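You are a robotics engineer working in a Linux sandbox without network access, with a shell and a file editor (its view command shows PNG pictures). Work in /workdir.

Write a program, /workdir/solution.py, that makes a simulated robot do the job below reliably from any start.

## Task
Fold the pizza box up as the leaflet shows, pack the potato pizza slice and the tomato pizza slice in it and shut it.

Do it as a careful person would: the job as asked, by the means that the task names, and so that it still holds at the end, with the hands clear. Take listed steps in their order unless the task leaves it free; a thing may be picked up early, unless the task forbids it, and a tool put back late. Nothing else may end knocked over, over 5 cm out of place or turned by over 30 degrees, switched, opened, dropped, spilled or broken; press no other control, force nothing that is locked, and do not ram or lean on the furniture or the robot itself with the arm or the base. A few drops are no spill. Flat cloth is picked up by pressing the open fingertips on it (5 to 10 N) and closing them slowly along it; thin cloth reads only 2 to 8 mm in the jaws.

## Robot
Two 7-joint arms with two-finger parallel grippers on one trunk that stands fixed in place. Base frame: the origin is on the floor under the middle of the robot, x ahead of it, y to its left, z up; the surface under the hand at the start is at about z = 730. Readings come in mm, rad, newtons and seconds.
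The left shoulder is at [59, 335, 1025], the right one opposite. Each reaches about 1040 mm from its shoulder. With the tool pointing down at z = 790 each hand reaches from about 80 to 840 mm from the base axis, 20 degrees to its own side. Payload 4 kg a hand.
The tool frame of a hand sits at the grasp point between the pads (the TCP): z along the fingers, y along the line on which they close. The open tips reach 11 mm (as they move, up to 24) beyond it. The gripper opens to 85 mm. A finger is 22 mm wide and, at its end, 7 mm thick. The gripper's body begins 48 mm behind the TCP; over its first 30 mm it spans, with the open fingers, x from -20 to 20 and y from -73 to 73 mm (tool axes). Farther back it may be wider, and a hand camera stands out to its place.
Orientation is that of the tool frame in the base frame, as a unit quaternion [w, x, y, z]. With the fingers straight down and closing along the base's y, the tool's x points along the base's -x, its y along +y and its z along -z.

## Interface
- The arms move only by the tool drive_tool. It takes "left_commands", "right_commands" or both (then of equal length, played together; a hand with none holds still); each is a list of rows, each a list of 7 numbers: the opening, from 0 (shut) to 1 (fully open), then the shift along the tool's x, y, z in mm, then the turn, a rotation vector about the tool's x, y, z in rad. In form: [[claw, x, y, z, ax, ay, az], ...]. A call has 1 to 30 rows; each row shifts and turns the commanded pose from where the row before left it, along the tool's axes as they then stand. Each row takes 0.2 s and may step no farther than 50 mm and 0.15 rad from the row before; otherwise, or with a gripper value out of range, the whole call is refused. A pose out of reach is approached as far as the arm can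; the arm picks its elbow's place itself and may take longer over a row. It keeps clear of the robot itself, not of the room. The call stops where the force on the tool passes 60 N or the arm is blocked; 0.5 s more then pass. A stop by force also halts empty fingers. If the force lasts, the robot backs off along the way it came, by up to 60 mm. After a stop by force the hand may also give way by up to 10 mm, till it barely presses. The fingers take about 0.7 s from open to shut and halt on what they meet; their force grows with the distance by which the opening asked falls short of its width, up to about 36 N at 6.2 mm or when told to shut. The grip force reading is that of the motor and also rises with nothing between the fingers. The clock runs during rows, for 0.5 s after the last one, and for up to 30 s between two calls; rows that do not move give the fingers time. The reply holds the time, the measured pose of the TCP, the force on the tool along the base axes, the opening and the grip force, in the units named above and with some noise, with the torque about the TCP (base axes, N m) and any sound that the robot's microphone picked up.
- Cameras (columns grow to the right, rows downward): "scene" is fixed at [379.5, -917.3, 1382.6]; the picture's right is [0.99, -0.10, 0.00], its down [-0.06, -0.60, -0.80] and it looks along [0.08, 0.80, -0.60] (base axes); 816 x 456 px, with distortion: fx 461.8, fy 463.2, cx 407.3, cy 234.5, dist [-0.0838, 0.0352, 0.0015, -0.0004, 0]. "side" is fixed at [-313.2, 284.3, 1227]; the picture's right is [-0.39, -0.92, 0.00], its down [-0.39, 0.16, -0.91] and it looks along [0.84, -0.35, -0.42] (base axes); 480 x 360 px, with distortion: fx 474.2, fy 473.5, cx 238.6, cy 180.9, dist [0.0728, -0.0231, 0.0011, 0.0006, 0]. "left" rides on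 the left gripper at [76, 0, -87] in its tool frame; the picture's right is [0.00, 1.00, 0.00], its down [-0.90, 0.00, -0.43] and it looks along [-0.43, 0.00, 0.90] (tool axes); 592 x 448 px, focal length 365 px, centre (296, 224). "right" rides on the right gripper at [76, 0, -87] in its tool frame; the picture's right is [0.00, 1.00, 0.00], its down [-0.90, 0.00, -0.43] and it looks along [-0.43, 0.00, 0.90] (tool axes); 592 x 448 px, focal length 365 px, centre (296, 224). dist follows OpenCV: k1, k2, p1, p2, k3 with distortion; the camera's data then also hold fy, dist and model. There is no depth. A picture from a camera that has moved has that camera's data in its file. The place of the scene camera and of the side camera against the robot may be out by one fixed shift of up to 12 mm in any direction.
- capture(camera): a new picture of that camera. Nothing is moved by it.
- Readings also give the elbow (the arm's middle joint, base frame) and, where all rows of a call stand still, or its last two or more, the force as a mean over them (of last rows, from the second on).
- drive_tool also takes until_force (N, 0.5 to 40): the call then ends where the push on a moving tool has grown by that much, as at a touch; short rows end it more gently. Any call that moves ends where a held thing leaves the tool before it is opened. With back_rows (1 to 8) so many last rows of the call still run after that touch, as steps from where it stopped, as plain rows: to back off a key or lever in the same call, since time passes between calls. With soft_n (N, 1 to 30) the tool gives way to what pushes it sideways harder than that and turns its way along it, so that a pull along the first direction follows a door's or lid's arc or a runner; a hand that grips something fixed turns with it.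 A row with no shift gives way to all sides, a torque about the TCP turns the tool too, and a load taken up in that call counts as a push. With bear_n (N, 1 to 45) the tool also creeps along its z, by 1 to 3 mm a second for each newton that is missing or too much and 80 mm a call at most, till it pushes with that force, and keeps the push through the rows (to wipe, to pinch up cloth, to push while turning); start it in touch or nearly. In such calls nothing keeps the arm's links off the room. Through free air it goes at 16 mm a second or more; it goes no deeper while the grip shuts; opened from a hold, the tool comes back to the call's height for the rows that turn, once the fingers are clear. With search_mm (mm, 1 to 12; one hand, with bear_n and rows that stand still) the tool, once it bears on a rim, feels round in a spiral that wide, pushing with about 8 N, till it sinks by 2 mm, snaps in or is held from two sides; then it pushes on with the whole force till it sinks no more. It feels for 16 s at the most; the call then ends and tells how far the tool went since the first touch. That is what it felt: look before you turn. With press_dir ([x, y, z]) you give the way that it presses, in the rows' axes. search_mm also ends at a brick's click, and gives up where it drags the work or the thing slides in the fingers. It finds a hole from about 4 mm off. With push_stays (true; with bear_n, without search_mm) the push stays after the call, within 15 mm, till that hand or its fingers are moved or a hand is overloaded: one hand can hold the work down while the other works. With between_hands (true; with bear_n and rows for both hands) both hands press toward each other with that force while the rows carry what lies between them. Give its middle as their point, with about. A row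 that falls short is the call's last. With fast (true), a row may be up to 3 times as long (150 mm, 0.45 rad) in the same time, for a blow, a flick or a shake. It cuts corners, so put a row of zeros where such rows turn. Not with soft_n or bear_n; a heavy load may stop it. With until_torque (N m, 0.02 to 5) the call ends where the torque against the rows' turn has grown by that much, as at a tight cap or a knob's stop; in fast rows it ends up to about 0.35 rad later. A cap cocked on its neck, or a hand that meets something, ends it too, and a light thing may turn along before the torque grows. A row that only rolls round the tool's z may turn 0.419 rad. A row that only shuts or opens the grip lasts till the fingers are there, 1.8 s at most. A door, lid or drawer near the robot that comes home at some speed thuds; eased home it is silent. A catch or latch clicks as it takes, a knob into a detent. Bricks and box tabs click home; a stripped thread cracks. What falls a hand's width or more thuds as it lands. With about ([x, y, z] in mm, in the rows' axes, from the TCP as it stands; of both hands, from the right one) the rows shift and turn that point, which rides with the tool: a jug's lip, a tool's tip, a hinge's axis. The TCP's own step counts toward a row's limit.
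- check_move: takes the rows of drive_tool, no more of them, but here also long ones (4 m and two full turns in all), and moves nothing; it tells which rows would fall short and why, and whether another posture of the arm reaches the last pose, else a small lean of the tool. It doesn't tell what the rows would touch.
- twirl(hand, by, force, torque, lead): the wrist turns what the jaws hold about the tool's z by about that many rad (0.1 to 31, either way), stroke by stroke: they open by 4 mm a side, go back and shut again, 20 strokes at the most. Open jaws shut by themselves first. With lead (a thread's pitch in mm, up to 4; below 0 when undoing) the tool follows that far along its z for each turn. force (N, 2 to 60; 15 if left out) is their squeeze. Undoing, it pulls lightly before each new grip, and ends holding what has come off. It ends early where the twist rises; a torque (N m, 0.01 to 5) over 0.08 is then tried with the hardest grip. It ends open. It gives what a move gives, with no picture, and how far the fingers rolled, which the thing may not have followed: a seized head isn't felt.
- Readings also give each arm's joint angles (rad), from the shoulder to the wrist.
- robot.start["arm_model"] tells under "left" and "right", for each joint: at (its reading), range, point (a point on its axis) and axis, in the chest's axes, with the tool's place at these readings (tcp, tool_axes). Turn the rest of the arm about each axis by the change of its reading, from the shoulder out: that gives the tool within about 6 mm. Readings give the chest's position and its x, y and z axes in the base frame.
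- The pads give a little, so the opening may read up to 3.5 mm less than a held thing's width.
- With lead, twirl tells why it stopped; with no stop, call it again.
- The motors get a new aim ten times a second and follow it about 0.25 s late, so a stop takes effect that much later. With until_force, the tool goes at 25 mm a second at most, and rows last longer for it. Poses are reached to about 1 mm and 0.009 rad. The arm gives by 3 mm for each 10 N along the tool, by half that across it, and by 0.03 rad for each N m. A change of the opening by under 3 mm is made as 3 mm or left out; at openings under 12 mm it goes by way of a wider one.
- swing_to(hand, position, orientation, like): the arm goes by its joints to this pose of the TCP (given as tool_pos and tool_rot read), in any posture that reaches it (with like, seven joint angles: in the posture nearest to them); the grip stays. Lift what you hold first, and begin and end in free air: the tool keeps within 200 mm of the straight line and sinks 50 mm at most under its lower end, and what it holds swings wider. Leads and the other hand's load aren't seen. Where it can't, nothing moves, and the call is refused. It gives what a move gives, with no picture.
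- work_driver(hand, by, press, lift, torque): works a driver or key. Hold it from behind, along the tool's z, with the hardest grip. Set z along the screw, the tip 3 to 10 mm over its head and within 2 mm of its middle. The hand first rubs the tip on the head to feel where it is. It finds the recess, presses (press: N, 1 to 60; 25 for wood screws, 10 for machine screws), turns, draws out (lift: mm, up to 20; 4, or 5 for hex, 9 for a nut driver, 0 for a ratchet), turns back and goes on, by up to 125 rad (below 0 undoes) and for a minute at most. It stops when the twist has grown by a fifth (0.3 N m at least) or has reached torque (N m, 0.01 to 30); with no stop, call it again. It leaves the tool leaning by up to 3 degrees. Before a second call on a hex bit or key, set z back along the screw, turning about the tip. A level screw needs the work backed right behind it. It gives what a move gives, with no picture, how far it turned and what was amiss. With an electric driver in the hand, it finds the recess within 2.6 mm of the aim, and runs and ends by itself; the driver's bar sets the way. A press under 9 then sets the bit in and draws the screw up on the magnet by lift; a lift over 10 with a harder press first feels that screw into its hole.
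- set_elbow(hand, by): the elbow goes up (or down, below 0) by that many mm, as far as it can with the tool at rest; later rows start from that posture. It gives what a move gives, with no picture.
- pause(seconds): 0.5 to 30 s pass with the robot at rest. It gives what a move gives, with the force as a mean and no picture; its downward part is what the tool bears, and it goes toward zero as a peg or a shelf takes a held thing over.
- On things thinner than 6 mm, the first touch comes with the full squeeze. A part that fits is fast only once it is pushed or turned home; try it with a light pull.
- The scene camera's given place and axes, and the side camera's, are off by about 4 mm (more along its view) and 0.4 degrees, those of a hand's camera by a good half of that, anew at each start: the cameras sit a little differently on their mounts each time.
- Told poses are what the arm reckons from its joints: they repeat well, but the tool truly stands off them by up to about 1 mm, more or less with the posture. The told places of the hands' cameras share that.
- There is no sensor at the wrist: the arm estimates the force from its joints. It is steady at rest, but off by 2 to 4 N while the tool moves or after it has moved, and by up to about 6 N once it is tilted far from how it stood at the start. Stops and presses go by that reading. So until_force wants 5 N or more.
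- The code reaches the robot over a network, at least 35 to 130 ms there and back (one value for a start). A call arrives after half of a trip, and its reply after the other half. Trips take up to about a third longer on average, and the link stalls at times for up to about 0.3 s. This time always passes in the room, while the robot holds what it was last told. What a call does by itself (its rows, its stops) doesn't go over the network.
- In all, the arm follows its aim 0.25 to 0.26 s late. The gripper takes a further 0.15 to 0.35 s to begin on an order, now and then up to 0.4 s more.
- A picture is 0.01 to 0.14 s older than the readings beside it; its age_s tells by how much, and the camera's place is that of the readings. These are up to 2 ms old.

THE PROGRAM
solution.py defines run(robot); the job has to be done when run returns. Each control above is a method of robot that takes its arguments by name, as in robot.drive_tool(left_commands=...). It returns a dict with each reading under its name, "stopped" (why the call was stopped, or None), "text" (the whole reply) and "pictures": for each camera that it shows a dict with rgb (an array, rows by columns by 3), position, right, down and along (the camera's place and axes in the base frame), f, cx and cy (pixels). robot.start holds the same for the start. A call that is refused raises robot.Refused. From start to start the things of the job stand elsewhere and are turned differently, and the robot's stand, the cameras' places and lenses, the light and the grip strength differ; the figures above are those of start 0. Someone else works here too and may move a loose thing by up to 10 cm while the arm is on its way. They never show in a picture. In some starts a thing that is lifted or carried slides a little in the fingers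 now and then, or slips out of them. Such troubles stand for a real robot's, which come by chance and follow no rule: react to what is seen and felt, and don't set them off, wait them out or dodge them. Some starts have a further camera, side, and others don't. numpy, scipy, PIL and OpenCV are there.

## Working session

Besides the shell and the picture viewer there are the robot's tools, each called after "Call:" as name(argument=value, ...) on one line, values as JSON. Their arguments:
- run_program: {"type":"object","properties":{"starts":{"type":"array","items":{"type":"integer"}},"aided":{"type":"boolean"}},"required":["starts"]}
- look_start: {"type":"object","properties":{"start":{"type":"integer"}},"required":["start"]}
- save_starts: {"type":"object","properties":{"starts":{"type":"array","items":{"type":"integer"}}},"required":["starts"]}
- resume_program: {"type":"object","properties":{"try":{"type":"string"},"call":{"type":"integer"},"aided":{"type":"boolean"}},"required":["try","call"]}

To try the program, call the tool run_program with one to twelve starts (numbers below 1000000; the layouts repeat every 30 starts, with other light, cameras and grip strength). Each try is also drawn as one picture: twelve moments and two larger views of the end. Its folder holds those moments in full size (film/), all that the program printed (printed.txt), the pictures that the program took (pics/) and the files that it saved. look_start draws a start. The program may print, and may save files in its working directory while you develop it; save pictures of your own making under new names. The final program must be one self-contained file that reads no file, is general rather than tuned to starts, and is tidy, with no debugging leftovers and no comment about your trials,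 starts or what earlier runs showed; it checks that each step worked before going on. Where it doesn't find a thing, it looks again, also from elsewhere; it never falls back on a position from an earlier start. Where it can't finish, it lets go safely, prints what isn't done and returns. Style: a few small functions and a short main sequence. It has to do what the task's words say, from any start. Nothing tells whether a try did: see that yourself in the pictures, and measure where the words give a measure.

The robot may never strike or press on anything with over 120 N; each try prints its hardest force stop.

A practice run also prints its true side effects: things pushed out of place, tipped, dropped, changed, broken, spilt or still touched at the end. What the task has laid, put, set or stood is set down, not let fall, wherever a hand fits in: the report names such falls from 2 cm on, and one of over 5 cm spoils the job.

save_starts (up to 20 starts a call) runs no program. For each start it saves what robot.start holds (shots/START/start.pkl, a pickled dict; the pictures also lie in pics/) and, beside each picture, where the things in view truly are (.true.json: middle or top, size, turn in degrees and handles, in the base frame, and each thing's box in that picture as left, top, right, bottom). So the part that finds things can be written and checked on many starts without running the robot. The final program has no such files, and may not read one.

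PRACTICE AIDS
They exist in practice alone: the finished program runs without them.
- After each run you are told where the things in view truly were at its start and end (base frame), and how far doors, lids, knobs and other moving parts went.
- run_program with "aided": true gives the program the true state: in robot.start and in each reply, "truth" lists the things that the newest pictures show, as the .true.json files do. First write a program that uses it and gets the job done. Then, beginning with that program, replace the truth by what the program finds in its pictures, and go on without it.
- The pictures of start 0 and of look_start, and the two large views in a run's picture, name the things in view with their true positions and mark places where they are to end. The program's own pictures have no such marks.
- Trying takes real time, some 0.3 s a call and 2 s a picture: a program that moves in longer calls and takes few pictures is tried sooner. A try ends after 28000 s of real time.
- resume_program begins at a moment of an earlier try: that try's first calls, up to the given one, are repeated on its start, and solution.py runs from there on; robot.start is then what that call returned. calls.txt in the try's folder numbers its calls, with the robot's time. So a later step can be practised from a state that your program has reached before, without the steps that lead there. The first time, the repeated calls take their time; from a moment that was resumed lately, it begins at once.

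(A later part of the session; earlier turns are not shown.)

```bash
cd /workdir && cat src/d_steps.py && cat src/f_main.py
```

```text
# ---------------------------------------------------------------- folding

def anchor(hands, box, hand, y, lean=30, force=26, brace=(0, 0, 0)):
    """Hold the floor down with one hand's shut fingers, leant away from the other hand.

    brace is a shift that sets the arm against the push that is to come.
    """
    def at(up):
        return box.at((0, y, up), leant(hand, lean))

    hands.travel({hand: [at(90), at(13)]})
    hands.move({hand: [at(2)]}, 5)
    hands.press(hand, force, box.frame()[1] @ brace)


def edge_finger(box, hinge, outward, azimuth):
    """Waypoints for the side of the shut fingers, by its distance out from a hinge and its height."""
    axes = upright(azimuth)
    return lambda out, up: box.at(vec(*hinge, 0) + out * outward + up * Z, axes, 0, -11 * outward @ axes)


def pry(hands, hand, finger, length, force, angles):
    """Press the fingers on a flat panel's edge with this force and lift the edge by friction."""
    outward = finger(1, 0)[0] - finger(0, 0)[0]
    idle = hands.force(hand)
    preload = 0.6 * force
    hands.move({hand: [finger(length + 8, -1.5)] * 3 + [finger(length - preload, -1.5)]}, 4.5)
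    hands.move({hand: [finger(length - preload, 2.5)]}, 2.5)
    preload += np.clip(GIVE * (force - (hands.force(hand) - idle) @ outward), -2, 0.25 * force)
    hands.move({hand: [finger(*((length - preload * min(1, 1.5 - angle / 60)) * cs(angle) + (0, 1)))
                       for angle in angles]}, 12)


def lift_wall(hands, hand, finger, length):
    """Give a short flat panel a first bend, so that its edge stays off the table."""
    hands.travel({hand: [finger(length + 10, 80), finger(length + 10, 4)]})
    pry(hands, hand, finger, length, 17, (3, 3, *range(6, 34, 3), 38, 44, 50, 54))
    hands.travel({hand: [finger(length - 4, 28), finger(length + 14, 22)]}, 15)


def push_over(hands, hand, finger, length, top):
    """Push a bent panel over with a finger; it springs back to a good half of top."""
    def arc(angles, radius, drop):
        return [finger(*(radius * cs(angle) - (0, drop))) for angle in angles]

    hands.travel({hand: [finger(length + 14, 22)]})
    hands.move({hand: [finger(length + 12, 1), finger(length + 1, 1)]
                + arc((16, 24, 32, 42, 55), length - 5, 5)
                + arc((70, 85, 100, 115, 130, 142) + (top,) * 4, length - 10, 2)}, 15)
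    hands.travel({hand: arc((130, 100, 75), length - 6, 0)
                  + [finger(30, 45), finger(30, 100)]}, 25)


def raise_side(hands, box, sx):
    """Pry a side up in line with the anchoring hand, then push it over beside that hand."""
    hand = L if sx > 0 else R
    azimuths = (180,) if hand == L else (180, 270, 0)
    in_line, beside = (edge_finger(box, (sx * 86.5, y * END[hand]), sx * X, azimuths[-1])
                       for y in (-25, 25))
    anchor(hands, box, OTHER[hand], -25 * END[hand], 35, 32, 3.5 * sx * X)
    hands.travel({hand: [box.at((sx * 140, 25 * END[hand], 150), upright(azimuth))
                         for azimuth in azimuths]})
    if box["side", sx] < 9:
        lift_wall(hands, hand, in_line, 50)
    push_over(hands, hand, beside, 50, 148)


def fold_ears(hands, box, hand):
    """Sweep ears round with a finger, then squeeze each against its side to set the crease."""
    sy = END[hand]
    anchor(hands, box, OTHER[hand], -30 * sy)
    for sx in (sx for sx in (1, -1) if box["ear", sx, sy] < 55):
        def at(out, along, width=0, up=23):
            return box.at((sx * (86.5 + out), sy * (88.3 + along), up),
                          upright(90 * sy, 10 * sy, -sx * max(out, 0) / 4), width)

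        hands.travel({hand: [at(40, 38, 0, 85), at(40, 38)]})
        hands.move({hand: [at(10, 40), at(-8, 38), at(-22, 30), at(-20, 24, 25), at(-10, 18, 50),
                           at(-7, 12, 60), at(-7, -28, 60), at(-7, -28, 60)]
                    + [at(-7, -28, 16)] * 10}, 12)
        hands.travel({hand: [at(-7, -28, 60)] * 4 + [at(-7, -5, 60, 35), at(-7, 10, 60, 80)]}, 20)


def crease_inner_wall(hands, box):
    """Bend the inner wall up, which gives the fingers a hold on the front wall."""
    def on_top(up, along=0):
        return box.at((0, -146 + along, up), leant(R, 42), 0, (11, 0, 0))

    finger = edge_finger(box, (0, -148), -Y, 270)
    hands.travel({L: [finger(90, 170)]})
    if box["inner"] < 9:
        hands.travel({R: [on_top(110, 40), on_top(70), on_top(8)]})
        hands.move({R: [on_top(-1)]}, 4.5)
        hands.press(R, 28, box.frame()[1] @ (0, -3, 0))
        lift_wall(hands, L, finger, 47.8)
        hands.travel({R: [on_top(20, 10), on_top(90, 40)]})
    anchor(hands, box, R, 35)
    push_over(hands, L, finger, 47.8, 153)


def front_finger(box, point, width, lean):
    """The left hand's outer fingertip at a point given outward and up from the front crease."""
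    return box.at((0, -91.5 - point[0], point[1]), upright(0, -lean), width, (0, width / 2, 0))


def behind_front(angle, radius=43):
    return vec(0, CARD / 2) + radius * cs(angle) + CARD / 2 * cs(angle - 90)


def raise_front_wall(hands, box):
    """Wedge a finger under the front wall and bring the wall upright between the open jaws."""
    def at(point, width, lean):
        return front_finger(box, point, width, lean)

    hands.travel({L: [box.at((0, -170, 170), upright(azimuth)) for azimuth in (180, 90)]
                  + [at((95, 110), 60, 10), at((95, 35), 60, 35)]})
    anchor(hands, box, R, 35)
    if box["front"] < 15:
        hands.travel({L: [at((80, 20), 60, 40), at((66, 6), 60, 40)]}, 25)
        hands.move({L: [at(54 * cs(6), 60, 40)]}, 5)
        hands.move({L: [at(54 * cs(angle), 61, 40) for angle in (12, 18, 25, 32, 40, 50, 60, 68)]
                    + [at(56 * cs(angle), 65, 40) for angle in (50, 35)]}, 15)
    hands.move({L: [at((68, 25), 70, 40), at((56, 12), 70, 40)]
                + [at(behind_front(angle), width, lean) for angle, width, lean in (
                    (20, 70, 42), (32, 70, 46), (45, 68, 50), (55, 66, 52), (68, 65, 53),
                    (82, 65, 53), (84, 42, 53), (84, 42, 53), (84, 42, 53), (84, 42, 53))]}, 15)


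def roll_inner_wall(hands, box):
    """Roll the inner wall down over the ears, while the right hand holds the sides upright."""
    def jaws(front, outer_radius, inner, inner_radius):
        outer = behind_front(front + 4, outer_radius)
        gap = outer - (behind_front(inner, inner_radius) + 56.5 * cs(front))
        return front_finger(box, outer, np.hypot(*gap), np.degrees(np.arctan2(-gap[1], gap[0])))

    def on_ears(width, up):
        return box.at((0, 90, up), leant(R), width)

    hands.move({L: [jaws(80, 43, 160, 37)] + [jaws(80, 43, 176, 37)] * 3}, 15)
    hands.move({R: [box.at((0, 36, 12), leant(R, 30))]}, 4)
    hands.travel({R: [box.at((0, 45, 70), leant(R, 20))] + [on_ears(85, 80)] * 3 + [on_ears(85, 68)]})
    hands.move({R: [on_ears(*stage) for stage in (
        (85, 60), (82, 56), (76, 52), (70, 48), (66, 44), (66, 38), (66, 32))]})
    hands.move({L: [jaws(80, 43, angle, 37) for angle in (180, 180, 192, 192)]
                + [jaws(82, 40, 202, 36)] * 2 + [jaws(82, 37, 214, 35)] * 2
                + [front_finger(box, point, width, 0) for point, width in (
                    ((5, 32), 26), ((4, 28), 20), ((2, 24), 12), ((2, 24), 12))]}, 15)
    if np.linalg.norm(hands.lag(L)) > 16:
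        raise Blocked("the inner wall is caught")


def seat_tabs(hands, box):
    """Squeeze the double wall together and press on its top until the tabs click home."""
    def astride(inward, up, width, lean=15):
        return box.at((0, -91.5 + inward, up), upright(0, 0, lean), width)

    def on_top(up, along=-87):
        return box.at((-50, along, up), upright(90, 10, -30))

    hands.move({L: [astride(6, 30, 20, 0)] * 3 + [astride(8, 22, 20, 5), astride(8, 14, 20)]}, 5)
    hands.move({L: [astride(4, 14, 0)] * 7 + [astride(4, 14, 18)] * 4 + [astride(4, 9, 18)] * 2
                + [astride(3.5, 9, 0)] * 7})
    hands.travel({R: [box.at((0, 90, 80), leant(R), 66), on_top(90, 20), on_top(85), on_top(68)]}, 25)
    hands.move({L: [astride(3.5, 9, 9)] * 5})
    hands.heard = ""
    for up in (54, 48, 44, 40, 36):
        hands.move({R: [on_top(up)]}, 2)
        if hands.heard.count("click") >= 2:
            break
    hands.move({L: [astride(3.5, 9, 40)] * 5})
    hands.travel({R: [on_top(90), box.at((-20, 60, 150), leant(R, 10))]}, 20)
    hands.travel({L: [astride(3.5, 100, 40, 5)]})
    return hands.heard.count("click") >= 2


def on_lid(back, lid, along, off=0.0):
    """A point along the lid from its crease and off its inner face, as (y, z) of the box."""
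    return (vec(91.5, CARD / 2) + 50.5 * cs(back) + along * cs(back + lid)
            + off * cs(back + lid + 90))


def raise_back_wall(hands, box):
    """Pry the lid up, take it by its flap and swing the back wall up against the ears."""
    def under(point, width):
        return box.at((0, 142 + point[0], point[1]), upright(180, 50), width, (0, width / 2, 0))

    def swung(angle, width=0, radius=238):
        return box.at((0, *(vec(91.5, CARD / 2) + radius * cs(angle))),
                      upright(180, np.clip(84 - angle, -16, 45)), width, (0, width / 2, 0))

    finger = edge_finger(box, (0, 142), Y, 90)
    hands.travel({R: [finger(225, 200)]})
    anchor(hands, box, L, 25, 33)
    if box["back"] + box["lid"] < 7:
        hands.travel({R: [finger(225, 4)]})
        pry(hands, R, finger, 215, 7.5, (0.5, 1, 2, 4, *range(7, 46, 3)))
        hands.travel({R: [finger(*(213 * cs(35))), finger(*(222 * cs(25))), finger(240, 90)]}, 25)
    hands.travel({R: [box.at((0, 380, 130), upright(135, 25), 85), under((250, 60), 85),
                      under((225, 10), 85)]}, 25)
    hands.move({R: [under((195, 10), 85)] + [under(193 * cs(angle), 85) for angle in (10, 18, 26, 32)]
                + [under(193 * cs(32), width) for width in (70, 56, 42, 28, 14) + (0,) * 6]}, 25)
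    if hands.width(R) > 1:
        hands.move({R: [swung(angle) for angle in (30, *range(40, 101, 10), 106) + (110,) * 12]}, 20)
        hands.move({R: [swung(100), swung(98, 40), swung(95, 80)]
                    + [swung(angle, 80) for angle in (95, 85, 75, 65, 55)]}, 30)
    hands.travel({R: [swung(55, 80, 310)]}, 30)


def fold_wing(hands, box, sx):
    """Pinch a wing from the lid's free end and twist it far over."""
    along, normal = (vec(0, *cs(box["back"] + box["lid"] + angle)) for angle in (0, 90))
    crease = vec(sx * 82, *on_lid(box["back"], box["lid"], 134))

    def at(angle, width, away=0):
        radial = cs(angle) @ [sx * X, normal]
        wrist = cs(22) @ [along, radial]
        return box.at(crease + 31 * radial + away * wrist, pointing(-wrist, radial), width)

    way_in = [at(75, 80, 90), at(30, 80, 48), at(0, 80, 38)]
    hands.travel({R: [box.at((0, 250, 330), upright(azimuth), 80) for azimuth in (180, 270)] + way_in})
    anchor(hands, box, L, 0, 33, 18)
    hands.move({R: [at(0, 80)] + [at(0, 0)] * 7}, 25)
    if hands.width(R) > 1:
        hands.move({R: [at(angle, 0) for angle in np.linspace(0, 146, 21)] + [at(146, 0)] * 15})
        hands.move({R: [at(angle, 0) for angle in np.linspace(146, 88, 9)] + [at(88, 30)] * 4})
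        hands.travel({R: [at(88, 30, 110)]})
    else:
        hands.travel({R: [at(0, 80)] * 4 + way_in[::-1]})


def fold_flap(hands, box):
    """Pinch the flap and twist it over, the lid giving way so that the wrist stays in reach."""
    def at(angle, width, radius=14, give=0.0):
        back, lid = box["back"] - 18 * give, box["lid"] - 6 * give
        point = on_lid(back, lid, 173) + radius * cs(back + lid + angle)
        return box.at((0, *point), upright(180, 90 - back - lid - angle), width)

    hands.travel({R: [box.at((0, 260, 330), upright(135), 70), at(0, 70, 80)]})
    anchor(hands, box, L, 0, 33, 18)
    hands.move({R: [at(0, 70)] + [at(0, 0)] * 7}, 25)
    hands.move({R: [at(110 * part, 0, give=part) for part in np.linspace(0, 1, 13)]
                + [at(110, 0, give=1)] * 10})
    hands.move({R: [at(angle, 0, give=0.3) for angle in (95, 80, 60)] + [at(60, 40, give=0.3)] * 4})
    hands.travel({R: [at(60, 40, 100, 0.3)]})


def shut_lid(hands, box):
    """The right hand brings the lid down and backs the box; the left tucks the flap in."""
    def pusher(point, lean, width=0):
        return box.at((0, *point), upright(180, lean), width, (0, -max(width / 2, 6.5), 0))

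    def straddle(lid):
        point = on_lid(90, lid, 60, -CARD / 2)
        gap = vec(93.5, 29) - point
        return pusher(point, np.degrees(np.arctan2(-gap[1], gap[0])), np.hypot(*gap))

    def rake(*point):
        return box.at((0, *point), leant(L, 25), 40, (-11, 0, 0))

    def on_flap(lid, flap, radius):
        heading = 90 + lid + flap
        return rake(*(on_lid(90, lid, 173) + radius * cs(heading) + CARD / 2 * cs(heading - 90)))

    start = box["back"], box["lid"], 160
    hands.travel({L: [rake(-105, 110), rake(-105, 42)],
                  R: [box.at((0, 310, 300), upright(135)), pusher((320, 190), 25),
                      pusher(on_lid(*start, -30), 35)]})
    hands.move({L: [rake(-93.5, 42)], R: [pusher(on_lid(*start, -8), 35)]}, 15)
    stages = (45, 20, 160), (60, 24, 150), (75, 28, 130), (85, 35, 100), (88, 48, 75), (90, 60, 60)
    hands.move({R: [pusher(on_lid(*stage, -CARD / 2), 35) for stage in stages]}, 10)
    point = on_lid(*stages[-1], -CARD / 2)
    hands.move({R: [pusher(point, 25, width) for width in (0, 20, 40, 60, 80)]
                + [pusher(point, 35, 80), pusher(point, 44, 80), straddle(60)]})
    hands.move({R: [straddle(66)]}, 5)
    hands.travel({L: [rake(-125, 45), rake(-125, 105)]})
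    hands.move({L: [on_flap(66, flap, 30) for flap in (55, 70, 85, 100)]}, 6)
    for lid, radius in (70, 30), (74, 29), (77, 27), (79, 24):
        hands.move({L: [on_flap(lid, 100, radius)], R: [straddle(lid)]}, 15)
    hands.travel({L: [rake(-100, 66), rake(-100, 115)]}, 10)
    hands.move({R: [straddle(84)]}, 3)
    hands.travel({L: [rake(-55, 115), rake(-55, 80)]})
    hands.move({L: [rake(-55, 55)]}, 3)
    hands.travel({R: [pusher((32, 75), 25, 80), pusher((50, 150), 25, 80)]}, 15)
    hands.travel({L: [rake(-55, 66), rake(-55, 130)]}, 12)


# ---------------------------------------------------------------- the job

def back_off(hands):
    """Loosen any pinch and lift both hands straight up."""
    for hand in END:
        position, axes, width = hands.aim[hand]
        if 1 < hands.width(hand) < 30:
            width = hands.width(hand) + 20
        above = vec(*position[:2], max(position[2] + 60, TABLE + 190))
        try:
            hands.travel({hand: [(position, axes, width)] * 3 + [(above, axes, width)]}, 20)
        except Blocked:
            pass


def ensure(hands, box, what, action, done, guesses):
    """Repeat a step until a look at the box shows that it has worked."""
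    for _ in range(4):
        if done(box):
            break
        try:
            action(hands, box)
        except Blocked:
            back_off(hands)
        box = inspect(hands, box, guesses)
    if not done(box):
        raise Trouble(what)
    return box


def angles(name, *values):
    return [{name: value} for value in values]


def fold_tray(hands, box):
    for sx in (1, -1):
        box = ensure(hands, box, "a side is not up", partial(raise_side, sx=sx),
                     lambda box: box["side", sx] > 60, angles(("side", sx), 73, 50, 30, 15, 0))
    for hand in (R, L):
        near, far = (("ear", sx, END[hand]) for sx in (1, -1))
        box = ensure(hands, box, "an ear is not folded in", partial(fold_ears, hand=hand),
                     lambda box: min(box[near], box[far]) >= 55,
                     [{near: a, far: b} for a in (86, 40, 0) for b in (86, 40, 0)])
    box = ensure(hands, box, "the inner wall is not creased", crease_inner_wall,
                 lambda box: box["inner"] > 60, angles("inner", 76, 50, 30, 14, 0))
    locked = {"front": 90, "top": 85, "inner": 95, ("side", 1): 89, ("side", -1): 89}
    return ensure(hands, box, "the front wall is not locked", fold_front,
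                  lambda box: box["front"] > 80,
                  [locked] + [{"front": a, "top": b} for a in (8, 30, 52) for b in (0, 30)])


def fold_front(hands, box):
    raise_front_wall(hands, box)
    roll_inner_wall(hands, box)
    seat_tabs(hands, box)


def fold_lid(hands, box):
    box = ensure(hands, box, "the back wall is not raised", raise_back_wall,
                 lambda box: box["back"] > 25,
                 [{"back": a, "lid": b, "flap": 0} for a, b in ((38, 16), (22, 16), (5, 12), (0, 0))])
    for sx in (-1, 1):
        box = ensure(hands, box, "a wing of the lid is not folded", partial(fold_wing, sx=sx),
                     lambda box: box["wing", sx] > 68, angles(("wing", sx), 80, 60, 30, 0))
    return ensure(hands, box, "the lid's flap is not folded", fold_flap,
                  lambda box: box["flap"] > 42,
                  [{"flap": a, "back": b, "lid": 15} for a in (59, 30, -5) for b in (27, 38)])


def shut(hands, box):
    closed = {"back": 90, "lid": 91, "flap": 92, ("wing", 1): 89, ("wing", -1): 89}
    return ensure(hands, box, "the lid does not stay shut", shut_lid,
                  lambda box: box["back"] + box["lid"] > 174,
                  [closed] + [{"back": a, "lid": b} for a, b in ((88, 75), (60, 50), (45, 35), (32, 16))])


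def run(robot):
    hands = Hands(robot)
    try:
        box, views = survey(hands, Box(0, 0, 0))
        free = table_map(views)[0] | footprint(box, 10)
        slices = find_slices(hands, views)
        box = calibrate(hands, make_room(hands, box, free, TRAY_STAGE))
        box = fold_tray(hands, box)
        box = fold_lid(hands, make_room(hands, box, free, LID_STAGE))
        for piece, side in zip(slices, (1, -1)):
            box = pack(hands, box, piece, side)
        shut(hands, box)
    except Trouble as trouble:
        back_off(hands)
        print("Not done:", trouble)
```

```bash
cd /workdir && cat src/e_slices.py && cat src/c2_look.py
```

```text
# ---------------------------------------------------------------- seeing the slices

SLICE = vec(130, 52)
TOPPING = vec(116, 48)
ON_TABLE, ON_BOARD = 22.0, 34.0  # heights of a slice's topping
FINE = 2.0
PATCH = 80.0
SURE = 0.36  # the least score that counts as a match of a slice's pattern


def grid(middle, top, radius, heading=0.0):
    """A square grid of base-frame points at this height over the table."""
    steps = np.arange(-radius, radius + 1, FINE)
    offsets = np.dstack(np.meshgrid(steps, steps, [0.0], indexing="ij"))
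    return vec(*middle, TABLE + top) + offsets @ turn(Z, heading).T


def oblong(size):
    return (np.abs(grid((0, 0), 0, PATCH)[..., :2]) <= size / 2).all(axis=2)


def sauce(view, points):
    return sample((view.red > 2.0).astype(np.float32), view.project(points))


def potato(view, points):
    """One for pale yellow, minus one for the darker board round it."""
    dim = view.green < 0.65 * cv2.dilate(view.green, np.ones((25, 25)))
    pale = (view.red > 0.3) & (view.red < 1.3) & (view.blue < 0) & ~dim
    board = (view.red > 1.3) | (dim & (view.red > 0.3))
    return sample(pale - board.astype(np.float32), view.project(points))


def detail(view, points):
    """The fine pattern of light and dark, whatever the lighting."""
    scale = view.focal / max(view.camera()[0][2] - points[0, 0, 2], 50)
    shade = sample(cv2.GaussianBlur(view.shade, (0, 0), scale), view.project(points))
    return np.tanh((shade - cv2.GaussianBlur(shade, (0, 0), 2.5)) / 0.06)


def from_above(views, feature, points):
    clear = [sample(view.clear.astype(np.float32), view.project(points)) for view in views]
    return (sum(part * feature(view, points) for part, view in zip(clear, views))
            / np.maximum(sum(clear), 1))


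def match(views, feature, stencil, middle, radius, tops=(ON_BOARD,)):
    """The best score of a stencil near middle, and its place as (x, y, top, heading)."""
    best = (-np.inf, None)
    for top in tops:
        points = grid(middle, top, radius)
        image = from_above(views, feature, points)
        for heading in range(0, 360, 3):
            turned = cv2.warpAffine(stencil, cv2.getRotationMatrix2D((PATCH / FINE,) * 2, heading, 1),
                                    stencil.shape)
            score = cv2.filter2D(image, -1, turned, borderType=cv2.BORDER_CONSTANT)
            cell = np.unravel_index(score.argmax(), score.shape)
            if score[cell] > best[0]:
                best = (score[cell], vec(*points[cell][:2], top, heading))
    return best


class Slice:
    """A slice, found on the board by its colour and known by its pattern from then on."""

    def __init__(self, views, colour, middle, radius):
        inside, band = oblong(TOPPING), oblong(TOPPING + 20) & ~oblong(TOPPING)
        stencil = inside / inside.sum() - band / band.sum()
        middle = match(views, colour, stencil, middle, radius)[1][:2]
        (self.score, self.place), view = max(
            ((match([view], colour, stencil, middle, 90), view) for view in views),
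            key=lambda found: found[0][0])
        pattern = from_above([view], detail, grid(self.place[:2], ON_BOARD, PATCH, self.place[3]))
        pattern = (pattern - pattern[oblong(SLICE).any(axis=1)].mean(axis=0)) * oblong(SLICE - 2)
        self.pattern = pattern / (np.sum(pattern ** 2) + 1)

    def find(self, views, radius, tops=np.arange(ON_TABLE, 80, 6)):
        score, place = match(views, detail, self.pattern, self.place[:2], radius, tops)
        if score > SURE:
            self.place = place
        return score > SURE

    def corners(self, box):
        """The corners of its top in the box frame."""
        origin, frame = box.frame()
        outline = np.array([(*(SLICE / 2 * (a, b)), 0) for a in (1, -1) for b in (1, -1)])
        return (outline @ turn(Z, self.place[3]).T + self.place[:3] + TABLE * Z - origin) @ frame


def find_slices(hands, views):
    """The potato slice and the tomato slice, which lie side by side on their board."""
    for views in chain([views], sweeps(hands)):
        red = Slice(views, sauce, (500, 0), 600)
        yellow = Slice(views, potato, red.place[:2], 160)
        if red.score > 0.3 and yellow.score > 0.8:
            return yellow, red
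    raise Trouble("the slices are nowhere to be seen")


# ---------------------------------------------------------------- packing

ROOMY = 68.0  # an opening that clears a slice
GENTLE = 2.2  # N: once the grip is past this, it holds a slice and leaves no dent
BITE = 13.0  # how far the fingertips reach down a slice's sides
CARRY = 76.0


def over(point, azimuth, up, width):
    """The left hand's fingertips over a point, the wrist leant a little to the camera's side."""
    return Box(*point[:2], azimuth).at((0, 0, up), upright(0, 0, 10), width)


def facing(heading):
    """The azimuth along a slice that keeps the left wrist well inside its range."""
    return 300 + (heading - 300) % 180


def holding(hands):
    return hands.grip(L) > 0.7


def locate(hands, piece):
    """Look for a slice from above where it was last known to be, else all over the table."""
    def from_near():
        hands.travel({L: [over(piece.place, facing(piece.place[3]), 190, ROOMY)]})
        return piece.find([hands.look(L)], 240)

    if not from_near() and not any(piece.find(views, 600, (ON_TABLE, ON_BOARD)) and from_near()
                                   for views in sweeps(hands)):
        raise Trouble("a slice is nowhere to be seen")


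def pick(hands, piece):
    """Close in on a slice, see that it is still there, and lift it; whether it is held."""
    expected, azimuth = piece.place, facing(piece.place[3])
    hands.travel({L: [over(expected, azimuth, up, ROOMY) for up in (130, expected[2] + 26)]})
    if not piece.find([hands.look(L)], 110) or np.linalg.norm((piece.place - expected)[:2]) > 20:
        return False
    azimuth += wrap(piece.place[3] - azimuth, 180)
    at, top = partial(over, piece.place, azimuth), piece.place[2]
    hands.move({L: [at(top + 12, ROOMY), at(top - BITE, ROOMY)]}, 12)
    hands.move({L: [at(top - BITE, width) for width in (62, 56, 52)]})
    for width in (48.5, 45.3, 42.1):
        if hands.grip(L) < GENTLE or width > 48:
            hands.move({L: [at(top - BITE, width)] * 3})
    hands.travel({L: [at(up, hands.aim[L][2]) for up in (top, max(CARRY, top + 10))]}, 15)
    return holding(hands)


def set_down(hands, point, azimuth, top):
    """Lower the held slice until its top is this high, let go of it and lift the hand."""
    at = partial(over, point, azimuth)
    for up in (top + 5, top - BITE + 5, top - BITE):
        if holding(hands):
            with suppress(Blocked):
                hands.move({L: [at(up, hands.aim[L][2])]}, 8, carrying=True)
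    position, axes, _ = hands.aim[L]
    hands.travel({L: [(position, axes, 57)] * 3 + [at(CARRY, 57), at(130, 57)]}, 20)


def watch(hands, box):
    """The box as the right hand's camera shows it now, or None."""
    view = hands.look(R)
    for guess in (lambda: box, lambda: find_box(box, [view])[0]):
        seen = best_fit(guess(), [view], [{}])
        if view.misfit(seen) < 0.06:
            return box if np.linalg.norm((seen.place() - box.place()) * (1, 1, 2)) < 8 else seen
    return None


def carry(hands, box, piece, side):
    """Bring the held slice to its half of the box, or back if the box is gone from view."""
    home, width = piece.place, hands.aim[L][2]
    for _ in range(3):
        slot, azimuth = placed_points(box.place()[None], [(35 * side, 3)])[0, 0], box["yaw"] + 270
        hands.travel({L: [over(slot, azimuth, CARRY, width)]}, 25)
        seen = watch(hands, box)
        if seen is box:
            piece.place = vec(*slot, CARD + ON_TABLE, azimuth)
            set_down(hands, slot, azimuth, CARD + ON_TABLE)
            return
        box = seen or box
    hands.travel({L: [over(home, facing(home[3]), CARRY, width)]}, 25)
    set_down(hands, home, facing(home[3]), home[2])


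def lies_in(box, piece, side):
    """Whether a slice lies flat in its half of the box, clear of where the lid's edges go."""
    corners = piece.corners(box) * (side, 1, 1)
    return np.all(corners > (-4, -78, 0)) and np.all(corners < (78, 88, 32))


def pack(hands, box, piece, side):
    for _ in range(6):
        locate(hands, piece)
        if lies_in(box, piece, side):
            return box
        try:
            if pick(hands, piece):
                carry(hands, box, piece, side)
        except Blocked:
            back_off(hands)
        box = inspect(hands, box)
    raise Trouble("a slice does not stay in the box")


# ---------------------------------------------------------------- looking and making room

POSTURE = {L: [-0.1, 0.3, -0.6, 1.45, 0.2, 1.45, 2.6], R: [-0.55, 0.4, -1.1, 1.5, 0.35, 1.45, 2.6]}
SHOULDER = {L: vec(59, 335, 1025), R: vec(59, -335, 1025)}


def sweeps(hands):
    """Sets of views of the whole table from high up, each set from other places."""
    table = Box(470, -90, 180)
    for hand in END:
        position, axes, _ = hands.aim[hand]
        hands.travel({hand: [(vec(*position[:2], max(position[2], 1060)), axes, 0)]})
    for spread in (260, 180, 330):
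        views = []
        for hand in END:
            position = table.at((0, END[hand] * spread, 326), upright(0))[0]
            hands.note(hands.robot.swing_to(hand=hand, position=position.tolist(),
                                            orientation=[0, 0, 1, 0], like=POSTURE[hand]))
            hands.sync(hand)
        for azimuth in (0, 90, 180, 270):
            hands.travel({hand: [table.at((0, END[hand] * spread, 326), upright(-END[hand] * azimuth))]
                          for hand in END})
            views += [hands.look(hand) for hand in END]
        yield views


def survey(hands, box):
    """Search the table for the box; the box and the views that show it."""
    for views in sweeps(hands):
        found, support = find_box(box, views)
        if support > 150:
            return found, views
    raise Trouble("the box is nowhere to be seen")


def go_to_view(hands, box):
    """Take both hands up over the box's two ends, their wrists unwound."""
    lid_up = box["back"] + box["lid"] > 15
    paths = {}
    for hand, tip in (L, (0, -110, 200)), (R, (0, 200, 370) if lid_up else (0, 130, 200)):
        position, axes, width = hands.aim[hand]
        wound = wrap(END[hand] * (box["yaw"] - azimuth_of(axes)) - 135) + 135
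        paths[hand] = [(position + up * Z, axes, width) for up in (15, 25, 60) if position[2] < TABLE + 60]
        paths[hand] += [box.at(tip, upright(-END[hand] * angle))
                        for angle in (90, 180, 270) if angle == 270 or wound < angle - 30]
    hands.travel(paths)


def inspect(hands, box, guesses=({},)):
    """Look at the box and fit its place and folds; search the table if it is not there."""
    for limit in 0.06, 0.2:
        go_to_view(hands, box.changed(guesses[0]))
        views = [hands.look(hand) for hand in END]
        seen = best_fit(box, views, guesses)
        if np.mean([view.misfit(seen) for view in views]) < limit:
            return seen
        box = survey(hands, box)[0]
    raise Trouble("the box does not look as it should")


def calibrate(hands, box):
    """Fit the cameras' mounts to views of the flat blank from three sides."""
    views = []
    for quarter in (2, 1, 0):
        hands.travel({hand: [box.at((0, y, 190), upright(90 * END[hand] * (1 + part)))
                             for part in ((1, 2) if quarter == 2 else (quarter,))]
                      for hand, y in ((L, -140), (R, 170))})
        views += [hands.look(hand) for hand in END]
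    box = fit_box(box, views, {"x": 10, "y": 10, "yaw": 5}, calibrate=True)[0]
    for hand in END:
        hands.sync(hand)
    return box


# For each stage: the wrists' outermost places, and the room (x, y, radius) that the hands need.
TRAY_STAGE = ([(L, (50, -25, 340)), (L, (-80, -120, 340)), (L, (0, -110, 530)),
               (R, (70, 183, 345)), (R, (80, 120, 340)), (R, (-213, -30, 336))],
              [(0, -215, 55), (147, -25, 22), (-147, 25, 30), (-125, 126, 30), (-125, -126, 30)])
LID_STAGE = ([(L, (-37, -58, 330)), (L, (0, -110, 530)), (R, (237, 390, 390)),
              (R, (-265, 425, 420)), (R, (0, 590, 300))],
             [(0, -100, 40), (0, 370, 25), (-124, 250, 40)])


def placed_points(places, points):
    """Box points for many places (x, y, yaw) of the box at once, as base-frame (x, y)."""
    cosine, sine = cs(places[:, 2:])
    x, y = np.array(points, float).T[:2]
    return np.dstack([places[:, :1] + cosine * x - sine * y, places[:, 1:2] + sine * x + cosine * y])


def plan_place(box, free, stage):
    """The best place for this stage that the box can be slid to in a straight line."""
    wrists, rooms = stage
    passable = free.copy()
    passable[:np.argmax(free.sum(axis=1) > 120) + 2] = 1  # the box may overhang the near edge
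    rim = edge_points(box.moved(0, 0, 0))[0][::3]

    def clearance(places, points, cells=free):
        room = cv2.distanceTransform(cells, cv2.DIST_L2, 5) * CELL
        return sample(room, map_cells(placed_points(places, points)))

    now = box.place()
    places = np.vstack([now, np.mgrid[360:521:10, -340:-19:10, 150:211:5].reshape(3, -1).T])
    places[:, 2] = now[2] + wrap(places[:, 2] - now[2])
    cost = np.maximum(0, 18 - clearance(places, rim).min(axis=1)) ** 2 * 4
    cost += np.sum(np.maximum(0, np.array(rooms)[:, 2] - clearance(places, rooms)) ** 2, axis=1) * 4
    for hand, wrist in wrists:
        flat = np.linalg.norm(placed_points(places, [wrist])[:, 0] - SHOULDER[hand][:2], axis=1)
        reach = np.hypot(flat, TABLE + wrist[2] - SHOULDER[hand][2])
        cost += np.maximum(0, np.maximum(280 - reach, reach - 690)) ** 2
    cost += 1.5 * wrap(places[:, 2] - 176) ** 2
    cost[1:] += 150 + 0.5 * np.linalg.norm((places[1:] - now) * (1, 1, 4), axis=1)
    least = min(clearance(places[:1], rim, passable).min(), 10) - 2
    return next(place for place in places[np.argsort(cost)]
                if clearance(np.linspace(now, place, 12), rim, passable).min() >= least)


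def slide(hands, box, place):
    """Press on floor and lid and slide the box over the table."""
    def fingers(box, up):
        return {L: box.at((0, -35, max(up + 4, 2)), leant(L, 20)), R: box.at((-45, 215, up), leant(R))}

    def paths(stages):
        return {hand: [fingers(*stage)[hand] for stage in stages] for hand in END}

    target = box.moved(*place)
    hands.travel(paths([(box, 110), (box, 7)]))
    hands.move(paths([(box, -4)]), 4)
    count = int(np.linalg.norm((place - box.place()) * (1, 1, 4)) / 10) + 2
    hands.move(paths([(box.moved(*on), -4) for on in np.linspace(box.place(), place, count)]), 15)
    hands.move({hand: [(position - hands.lag(hand) * (1, 1, 0), axes, width)]
                for hand, (position, axes, width) in hands.aim.items()}, 5)
    hands.travel(paths([(target, 2), (target, 8), (target, 90)]))
    return target


def make_room(hands, box, free, stage):
    """Slide the box to where this stage is best done; it lags behind the fingers, so repeat."""
    place = plan_place(box, free, stage)
    for _ in range(5):
        goal = vec(*place[:2], box["yaw"] + wrap(place[2] - box["yaw"]))
        if np.all(np.abs(goal - box.place()) < (7, 7, 3.5)):
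            break
        try:
            box = slide(hands, box, goal)
        except Blocked:
            back_off(hands)
        box = inspect(hands, box)
    return box
```

```bash
cd /workdir && cat src/b_vision.py && cat dev.py && cat build && cat dv.py
```

```text
# ---------------------------------------------------------------- vision

def edge_samples(spacing=7.0):
    """Points along all panels' edges: panel number, flat point and flat direction of the edge."""
    rows = []
    for number, panel in enumerate(PANELS.values()):
        outline = np.array(panel[3], float)
        for a, b in zip(outline, np.roll(outline, -1, axis=0)):
            length = np.linalg.norm(b - a)
            count = int(length // spacing)
            for t in (np.arange(count) + 0.5) / max(count, 1):
                rows.append((number, *(a + t * (b - a)), *((b - a) / length)))
    rows = np.array(rows)
    return rows[:, 0].astype(int), rows[:, 1:3], rows[:, 3:]


EDGE_PANEL, EDGE_POINT, EDGE_ALONG = edge_samples()


def edge_points(box):
    """The edge samples in the base frame, with their edges' directions and panels' normals."""
    placed = box.placements()
    shift = np.array([placed[name][0] for name in PANELS])[EDGE_PANEL]
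    axes = np.array([placed[name][1] for name in PANELS])[EDGE_PANEL]
    return (shift + np.einsum("nij,nj->ni", axes[:, :, :2], EDGE_POINT),
            np.einsum("nij,nj->ni", axes[:, :, :2], EDGE_ALONG), axes[:, :, 2])


def sample(image, pixels):
    pixels = pixels.astype(np.float32)
    return cv2.remap(image, pixels[..., 0], pixels[..., 1], cv2.INTER_LINEAR)


class View:
    """A picture from a hand's camera, its pixels sorted into table and card by their colour."""

    def __init__(self, picture, mount, opening):
        self.mount = mount
        self.position = np.array(picture["position"], float)
        self.axes = np.column_stack([picture[key] for key in ("right", "down", "along")])
        self.focal, self.centre = picture["f"], vec(picture["cx"], picture["cy"]) - 0.5
        rgb = cv2.GaussianBlur(picture["rgb"].astype(np.float32), (0, 0), 0.8) + 1
        rows, columns = np.indices(rgb.shape[:2])
        across = np.abs(columns - self.centre[0])
        beside = np.maximum(0, across - 42 - 1.6 * opening)
        self.clear = ((rows < self.centre[1] + 0.085 * self.focal + 0.6 * beside)
                      | (across < 1.2 * opening - 10))
        lit = self.clear & (rgb.max(axis=2) > 35)
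        red, blue = np.log(rgb[..., 0] / rgb[..., 1]), np.log(rgb[..., 2] / rgb[..., 1])
        green = lit & (red < -0.04) & (blue < -0.08)
        self.red = (red - (np.median(red[green]) if green.any() else -0.14)) / 0.335
        self.blue = blue - (np.median(blue[green]) if green.any() else -0.23)
        slope = np.hypot(*np.gradient(np.log(rgb[..., 1])))
        self.green, self.shade = rgb[..., 1], np.log(rgb[..., 2] + 10)
        self.contrast = cv2.dilate(np.minimum(slope / 0.06, 1) * self.clear, np.ones((3, 3)))
        self.table = (lit & (self.red < 0.28) & (np.abs(self.blue) < 0.13)).astype(np.float32)
        self.card = (lit & (self.red > 0.7) & (self.red < 1.9)).astype(np.float32)

    def camera(self, mount=None):
        """The camera's place and axes; mount holds its own shift and turn and its arm's offset."""
        mount = self.mount if mount is None else mount
        return (self.position + self.axes @ mount[:3] + vec(*mount[6:], 0),
                self.axes @ turn(mount[3:6], 1))

    def project(self, points, mount=None):
        position, axes = self.camera(mount)
        local = (points - position) @ axes
        return self.centre + self.focal * local[..., :2] / np.maximum(local[..., 2:], 5)

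    def silhouette(self, box):
        mask = np.zeros(self.clear.shape, np.uint8)
        for outline in box.outlines().values():
            cv2.fillPoly(mask, [np.round(self.project(outline) * 8).astype(np.int32)], 1, shift=3)
        return mask

    def score(self, box):
        """Card less table under the box's silhouette, and a bonus for edges that lie on contrasts."""
        return (np.sum((self.card - self.table)[self.silhouette(box) > 0])
                + 25 * sample(self.contrast, self.project(edge_points(box)[0])[None]).sum())

    def misfit(self, box):
        """The share of the silhouette's rim that has table inside it or card outside it."""
        mask = self.silhouette(box)
        inside = cv2.erode(mask, np.ones((7, 7))) > cv2.erode(mask, np.ones((15, 15)))
        outside = cv2.dilate(mask, np.ones((15, 15))) > cv2.dilate(mask, np.ones((7, 7)))
        wrong = self.table[inside].sum() + self.card[outside].sum()
        return (wrong + 1) / (self.clear[inside | outside].sum() + 1)

    def find_edges(self, box, reach):
        """For the silhouette's samples: numbers, outward normals and where card meets table."""
        points, along, normal = edge_points(box)
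        pixels = self.project(points)
        out = (self.project(points + along) - pixels) @ [[0, 1], [-1, 0]]
        out /= np.linalg.norm(out, axis=1, keepdims=True) + 1e-9
        mask = self.silhouette(box).astype(np.float32)
        steps = vec(-5, -2.5, 2.5, 5)[:, None, None]
        covered = sample(mask, pixels + steps * out) > 0.2
        before, after = covered[:2].any(axis=0), covered[2:].any(axis=0)
        out[after] *= -1
        index = np.flatnonzero(before != after)
        if not len(index):
            return index, out[index], pixels[index]
        pixels, out = pixels[index], out[index]
        skin = np.abs(np.sum((self.project(points + normal * CARD / 2)[index] - pixels) * out, 1))
        pixels = pixels + skin[:, None] * out
        offsets = np.arange(-reach - 3, reach + 4.0)
        line = pixels[:, None] + offsets[:, None] * out[:, None]
        red, card, table = (sample(image, line) for image in (self.red, self.card, self.table))
        inner, outer = red[:, 3:-4], red[:, 4:-3]
        crossing = (inner >= 0.5) & (outer < 0.5) & (card[:, 1:-6] > 0.5) & (table[:, 6:-1] > 0.5)
        place = offsets[3:-4] + (inner - 0.5) / np.maximum(inner - outer, 1e-6)
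        place = np.where(crossing, place, np.inf)
        place = place[np.arange(len(index)), np.abs(place).argmin(axis=1)]
        found = np.isfinite(place)
        place = (place - skin)[found]
        return index[found], out[found], pixels[found] + place[:, None] * out[found]


def fit_box(box, views, spread, reaches=(20, 12, 8, 5, 3, 3), calibrate=False):
    """Fit the named parts of the box's state to its silhouettes in the views.

    spread tells for each of them how far off it may be. With calibrate, the cameras' mounts
    are fitted too. Returns the box and the number of edge samples that agree with it.
    """
    keys = list(spread)
    mounts = list({id(view.mount): view.mount for view in views}.values()) if calibrate else []
    scale = vec(*spread.values(), *[2.3, 2.3, 2.3, 0.25, 0.25, 0.25, 1.2, 1.2] * len(mounts))
    prior = vec(*[box[key] for key in keys], *[0] * 8 * len(mounts))
    values = np.concatenate([prior[:len(keys)], *mounts])

    def unpack(values):
        fitted = values[len(keys):].reshape(-1, 8)
        return box.changed(dict(zip(keys, values))), {id(m): f for m, f in zip(mounts, fitted)}

    def misses(values):
        trial, fitted = unpack(values)
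        points = edge_points(trial)[0]
        return np.concatenate([
            np.sum((view.project(points[index], fitted.get(id(view.mount))) - edge) * out, axis=1)
            for view, (index, out, edge) in zip(views, edges)])

    for reach in reaches:
        edges = [view.find_edges(unpack(values)[0], reach) for view in views]
        miss = misses(values)
        slope = np.column_stack([(misses(values + 0.01 * step) - miss) / 0.01
                                 for step in np.diag(scale)])
        change = np.zeros(len(values))
        for _ in range(6):
            weight = 0.3 / (1 + ((miss + slope @ change) / (0.25 * reach)) ** 2)
            change = -np.linalg.solve(slope.T * weight @ slope + np.eye(len(values)),
                                      slope.T * weight @ miss + (values - prior) / scale)
        values = values + change * scale
        for mount in mounts:
            mount[:] = unpack(values)[1][id(mount)]
    return unpack(values)[0], int(np.sum(np.abs(misses(values)) < 1.5))


def best_fit(box, views, guesses):
    """Fit the box from each guess at its folds and keep the fit that explains the views best."""
    def fitted(guess):
        trial = box.changed(guess)
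        folds = {name: 6 for name in PANELS if trial[name] or name in guess}
        return fit_box(trial, views, {"x": 6, "y": 6, "yaw": 3, **folds})[0]

    def merit(trial):
        return edge_points(trial)[0][:, 2].min() > TABLE - 10, sum(view.score(trial) for view in views)

    return max(map(fitted, guesses), key=merit)


CELL = 4.0
MAP_CORNER = vec(100, -900)
MAP_SIZE = (250, 400)


def map_cells(points):
    """Base-frame points as (column, row) of the table's map."""
    return ((points[..., :2] - MAP_CORNER) / CELL)[..., ::-1]


def table_map(views):
    """The table from above: where any view shows bare table, and where the views show card."""
    rows, columns = np.indices(MAP_SIZE) * CELL
    points = np.dstack([rows + MAP_CORNER[0], columns + MAP_CORNER[1], np.full(MAP_SIZE, TABLE)])
    table, card, seen = np.zeros((3, *MAP_SIZE), np.float32)
    for view in views:
        pixels = view.project(points)
        table += sample(view.table, pixels) > 0.9
        card += sample(view.card, pixels)
        seen += sample(view.clear.astype(np.float32), pixels)
    bare = cv2.morphologyEx((table > 0).astype(np.uint8), cv2.MORPH_OPEN, np.ones((2, 2)))
    return bare, card / np.maximum(seen, 1) * (1 - bare)


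def footprint(box, margin=0.0):
    """The cells of the table's map that the low parts of the box cover."""
    mask = np.zeros(MAP_SIZE, np.uint8)
    for outline in box.outlines().values():
        if outline[:, 2].max() < TABLE + 70:
            cv2.fillPoly(mask, [np.round(map_cells(outline) * 8).astype(np.int32)], 1, shift=3)
    return cv2.distanceTransform(1 - mask, cv2.DIST_L2, 3) * CELL <= margin


def find_box(box, views):
    """Search the whole table for the box, folded as far as it is known to be."""
    bare, card = table_map(views)
    half = 100
    middle = MAP_CORNER + half * CELL
    best = (0.0, box)
    for yaw in range(0, 360, 4):
        trial = box.moved(*middle, yaw)
        inside, near = (footprint(trial, margin)[:2 * half + 1, :2 * half + 1].astype(np.float32)
                        for margin in (0, 24))
        score = (cv2.filter2D(card - 2.0 * bare, -1, inside / inside.sum())
                 + cv2.filter2D(bare.astype(np.float32), -1, (near - inside) / (near - inside).sum()))
        row, column = np.unravel_index(score.argmax(), MAP_SIZE)
        if score.max() > best[0]:
            best = (score.max(), box.moved(*(MAP_CORNER + CELL * vec(row, column)), yaw))
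    return fit_box(best[1], views, {"x": 10, "y": 10, "yaw": 5})


# ================================================================ dev wrapper
import pickle as _pk, sys as _sys, time as _tm, glob as _gl, traceback as _tb
_LOG=open('log.txt','w'); _T={}; _ANG={}; _S={'box':None,'pics':[],'t0':_tm.time(),'saved':{},'free':None}
def _say(*a): print(*a,file=_LOG,flush=True)
_SH={'left side':('side',-1),'right side':('side',1),'left front ear':('ear',-1,-1),'right front ear':('ear',1,-1),'left back ear':('ear',-1,1),'right back ear':('ear',1,1),'front wall':'front','wall top':'top','inner wall':'inner','back wall':'back','lid':'lid','left lid wing':('wing',-1),'right lid wing':('wing',1),'lid flap':'flap'}
def _nm(k): return k if isinstance(k,str) else k[0][0]+''.join('+' if v>0 else '-' for v in k[1:])
def _upd(r):
    for t in r.get('truth') or []: _T[t['name']]=t
def _tbox():
    if 'pizza box' not in _T: return None
    t=_T['pizza box']; return Box(*t['centre'][:2],t['yaw']%360).changed({v:_T['pizza box '+k]['now'] for k,v in _SH.items() if 'pizza box '+k in _T})
_f=lambda v: ','.join(f'{x:.0f}' for x in v)
def _state():
    t=_tbox(); b=_S['box']
    if t is None or b is None: return ''
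    o=_f(b.frame()[1].T[:2]@(t.frame()[0]-b.frame()[0]))+f",{wrap(t['yaw']-b['yaw']):.0f}"+(f" tilt{_T['pizza box']['tilt']}" if _T['pizza box']['tilt'] else '')
    for k in _SH.values():
        if abs(t[k]-_ANG.get(k,0))>1.9: o+=f" {_nm(k)}={t[k]:.0f}"; _ANG[k]=t[k]
    return o
class _Robot:
    def __init__(s,r): s._r=r; s.start=r.start; s.Refused=r.Refused; _upd(r.start); s.n=0
    def __getattr__(s,name):
        def call(**kw):
            r=getattr(s._r,name)(**kw); _upd(r); s.n+=1
            extra=[l for l in r['text'].split('\n') if not l.startswith(('clock','left_','right_','chest','left joints','right joints','stops so far','left joints','right joints'))]
            if name=='capture':
                P=r['pictures'][kw['camera']]; H=_S['hands']; h=kw['camera']
                _S['pics'].append(dict({k:v for k,v in P.items() if k!='rgb'},png=cv2.imencode('.png',P['rgb'][...,::-1])[1],hand=h,width=H.width(h) if h in END else 0,mount=H.mount[h].copy() if h in END else None,truth=dict(_T),box=_S['box'].state if _S['box'] else None,clock=H.reading['clock'],by=_sys._getframe(2).f_code.co_name,tool=H.pose(h) if h in END else None))
            elif extra: _say('   !',*[e.split('; the commanded')[0].replace('out of reach, approached as far as the arm can','OOR').replace('(1 is at the shoulder)','') for e in extra])
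            return r
        return call
_move=Hands.move
def _logged(s,paths,step=40.0,**kw):
    fr=_sys._getframe(1)
    if fr.f_code.co_name=='travel': fr=fr.f_back
    try: return _move(s,paths,step,**kw)
    finally:
        b=_S['box'] or Box(0,0,0); c,B=b.frame(); o=f"[{s.reading['clock']:.0f}] {fr.f_code.co_name[:9]}:{fr.f_lineno-fr.f_code.co_firstlineno}"
        for h in paths:
            p,A=s.pose(h); o+=f" {h[0].upper()}({_f(B.T@(p+A[:,2]*tip_reach(s.width(h))-c))})"
            e=B.T@s.lag(h)
            if np.linalg.norm(e)>2.2: o+=f" e({_f(e)}) F({_f(B.T@vec(*s.reading[h+'_contact_force']))})"
            if s.width(h)>0.5: o+=f" w{s.width(h):.1f}"
            if 40<s.width(h)<60: o+=f" g{s.reading[h+'_gripper_force']:.1f}"
            if abs(s.reading[h+'_joint angles'][6])>2.9: o+=f" J7 {s.reading[h+'_joint angles'][6]:.2f}"
        _say(o,'|',_state())
Hands.move=_logged
_press=Hands.press
def _press2(s,h,*a): _press(s,h,*a); _say(f"   press {h} F({_f(s.force(h))})")
Hands.press=_press2
_init=Hands.__init__
def _init2(s,robot): _init(s,robot); _S['hands']=s
Hands.__init__=_init2
_fit=fit_box
def fit_box(*a,**k):
    r=_fit(*a,**k); _S['support']=r[1]; return r
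def _wrap(name):
    f=globals()[name]
    def g(*a,**k):
        r=f(*a,**k); b=r[0] if isinstance(r,tuple) else r; _S['box']=b; t=_tbox(); H=_S['hands']
        if name=='survey' and _S['free'] is None: _S['free']=table_map(r[1])[0]|footprint(b,10)
        _say(f"== {name} call {H.robot.n} pic {len(_S['pics'])} real {_tm.time()-_S['t0']:.0f} at {_f(b.place())} sup {_S['support']} err {_state()} ::",*[f"{_nm(q)}={b[q]:.0f}"+(f"/{t[q]:.0f}" if t else '') for q in PANELS if abs(b[q])>3 or (t and abs(t[q])>3)],'j7',*[round(H.reading[h+'_joint angles'][6],1) for h in END])
        _S['saved'][H.reading['clock'],H.robot.n]=dict(key=_key(H.reading),box=b.state,mount={h:m.copy() for h,m in H.mount.items()},free=_S['free'],slices=[dict(vars(q)) for q in _S.get('slices',())],opening={h:H.aim[h][2] for h in END})
        _pk.dump(_S['saved'],open('state.pkl','wb'))
        return r
    globals()[name]=g
def _key(r): return vec(r['clock']/4,*r['left_tool_pos'],*r['right_tool_pos'])
for _n in ('survey','inspect','calibrate'): _wrap(_n)
_SN=('potato pizza slice','tomato pizza slice')
def _serr(q):
    n=_SN[_S['slices'].index(q)]; o=f"{n[:3]} at {_f(q.place)}"; t=_T.get(n)
    if not t: return o
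    a=t['yaw']+90; d=(q.place[:2]-t['centre'][:2])@turn(Z,a)[:2,:2]
    return o+f" err {_f([*d,q.place[2]+730-t['foot_top_z'][1],wrap(q.place[3]-a,180)])}"+(f" TILT {t['tilt']}" if t['tilt'] else '')
_fs=find_slices
def find_slices(*a):
    r=_S['slices']=_fs(*a); _say('== slices',*[f"{q.score:.2f} "+_serr(q) for q in r]); return r
_match=match
def match(*a,**k):
    r=_match(*a,**k); _S['score']=r[0]; return r
_find=Slice.find
def _find2(s,*a,**k):
    r=_find(s,*a,**k); _say(f"== find pic {len(_S['pics'])} call {_S['hands'].robot.n} {_S['score']:.2f}",_serr(s)); return r
Slice.find=_find2
_watch=watch
def watch(H,b):
    r=_watch(H,b); _say('== watch','same' if r is b else r and _f(r.place())); return r
_run=run
def run(robot):
    robot=_Robot(robot)
    try:
        if robot.start['clock']>0.01:
            k=_key(robot.start)
            for f in sorted(_gl.glob('/workdir/runs/*/state.pkl'))[::-1]:
                d=min(_pk.load(open(f,'rb')).values(),key=lambda d:np.abs(d['key']-k).max() if isinstance(d,dict) else 1e9)
                if isinstance(d,dict) and np.abs(d['key']-k).max()<1.5: break
            else: raise SystemExit('NO STATE')
            H=Hands(robot); H.mount=d['mount']; b=Box(0,0,0).changed(d['box']); _S['box']=b; _S['free']=d['free']; _say('resumed',f)
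            for h in END: H.aim[h]=(*H.aim[h][:2],d['opening'][h])
            _S['slices']=[Slice.__new__(Slice) for q in d['slices']]
            for q,v in zip(_S['slices'],d['slices']): vars(q).update(v)
            resume(H,b,d['free'],_S['slices'])
        else: _run(robot)
    except Exception: _say(_tb.format_exc()); raise
    finally:
        _pk.dump(_S['pics'],open('views.pkl','wb'))
        if _tbox(): _say('END',' '.join(f"{_nm(k)}={_tbox()[k]:.0f}" for k in _SH.values()))
#!/bin/bash
cd /workdir; cat src/a_base.py src/b_vision.py src/c_motion.py src/c2_look.py src/d_steps.py $(ls src/e_*.py 2>/dev/null) src/f_main.py > core.py
if [ "$1" = final ]; then cp core.py solution.py; else cat core.py dev.py $1 > solution.py; fi
python3 -c "import ast;ast.parse(open('solution.py').read())"; python3 -m pyflakes core.py 2>/dev/null; wc -l core.py
import pickle,glob,sys
from core import *
np.set_printoptions(suppress=True,precision=1,linewidth=200)
SH={'left side':('side',-1),'right side':('side',1),'left front ear':('ear',-1,-1),'right front ear':('ear',1,-1),'left back ear':('ear',-1,1),'right back ear':('ear',1,1),'front wall':'front','wall top':'top','inner wall':'inner','back wall':'back','lid':'lid','left lid wing':('wing',-1),'right lid wing':('wing',1),'lid flap':'flap'}
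def load(run):
    P=pickle.load(open(glob.glob(f'runs/{run}*/views.pkl')[0],'rb'))
    for p in P: p['rgb']=cv2.imdecode(p['png'],1)[...,::-1].copy()
    return P
def view(p,mount=None): return View(p,p['mount'].copy() if mount is None else mount,p['width'])
def tbox(p):
    T=p['truth']; t=T['pizza box']; return Box(*t['centre'][:2],t['yaw']%360).changed({v:T['pizza box '+k]['now'] for k,v in SH.items() if 'pizza box '+k in T})
def draw(p,box=None,reach=3,v=None):
    v=v or view(p); im=p['rgb'][...,::-1].copy()
    if box is not None:
        for o in box.outlines().values(): cv2.polylines(im,[np.round(v.project(o)*8).astype(np.int32)],True,(255,0,0),1,cv2.LINE_AA,3)
        for q in v.find_edges(box,reach)[2]: cv2.circle(im,tuple(np.round(q).astype(int).tolist()),2,(0,0,255),-1)
    return im
def sheet(ims,cols,scale=1,name='v/m.png'):
    h=max(i.shape[0] for i in ims); w=max(i.shape[1] for i in ims); W=np.zeros((h*((len(ims)+cols-1)//cols),w*cols,3),np.uint8)
    for k,i in enumerate(ims): W[k//cols*h:k//cols*h+i.shape[0],k%cols*w:k%cols*w+i.shape[1]]=i if i.ndim==3 else i[...,None]
    cv2.imwrite(name,cv2.resize(W,None,fx=scale,fy=scale,interpolation=cv2.INTER_AREA))
if __name__=='__main__':
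    P=load(sys.argv[1]); ims=[]
    for a in sys.argv[3:]:
        p=P[int(a)]; im=draw(p,tbox(p) if 'pizza box' in p['truth'] else None); cv2.putText(im,a,(4,20),0,.7,(0,255,255),2); ims.append(im)
    c=int(sys.argv[2]); sheet(ims,c,min(1,1500/592/c))
```

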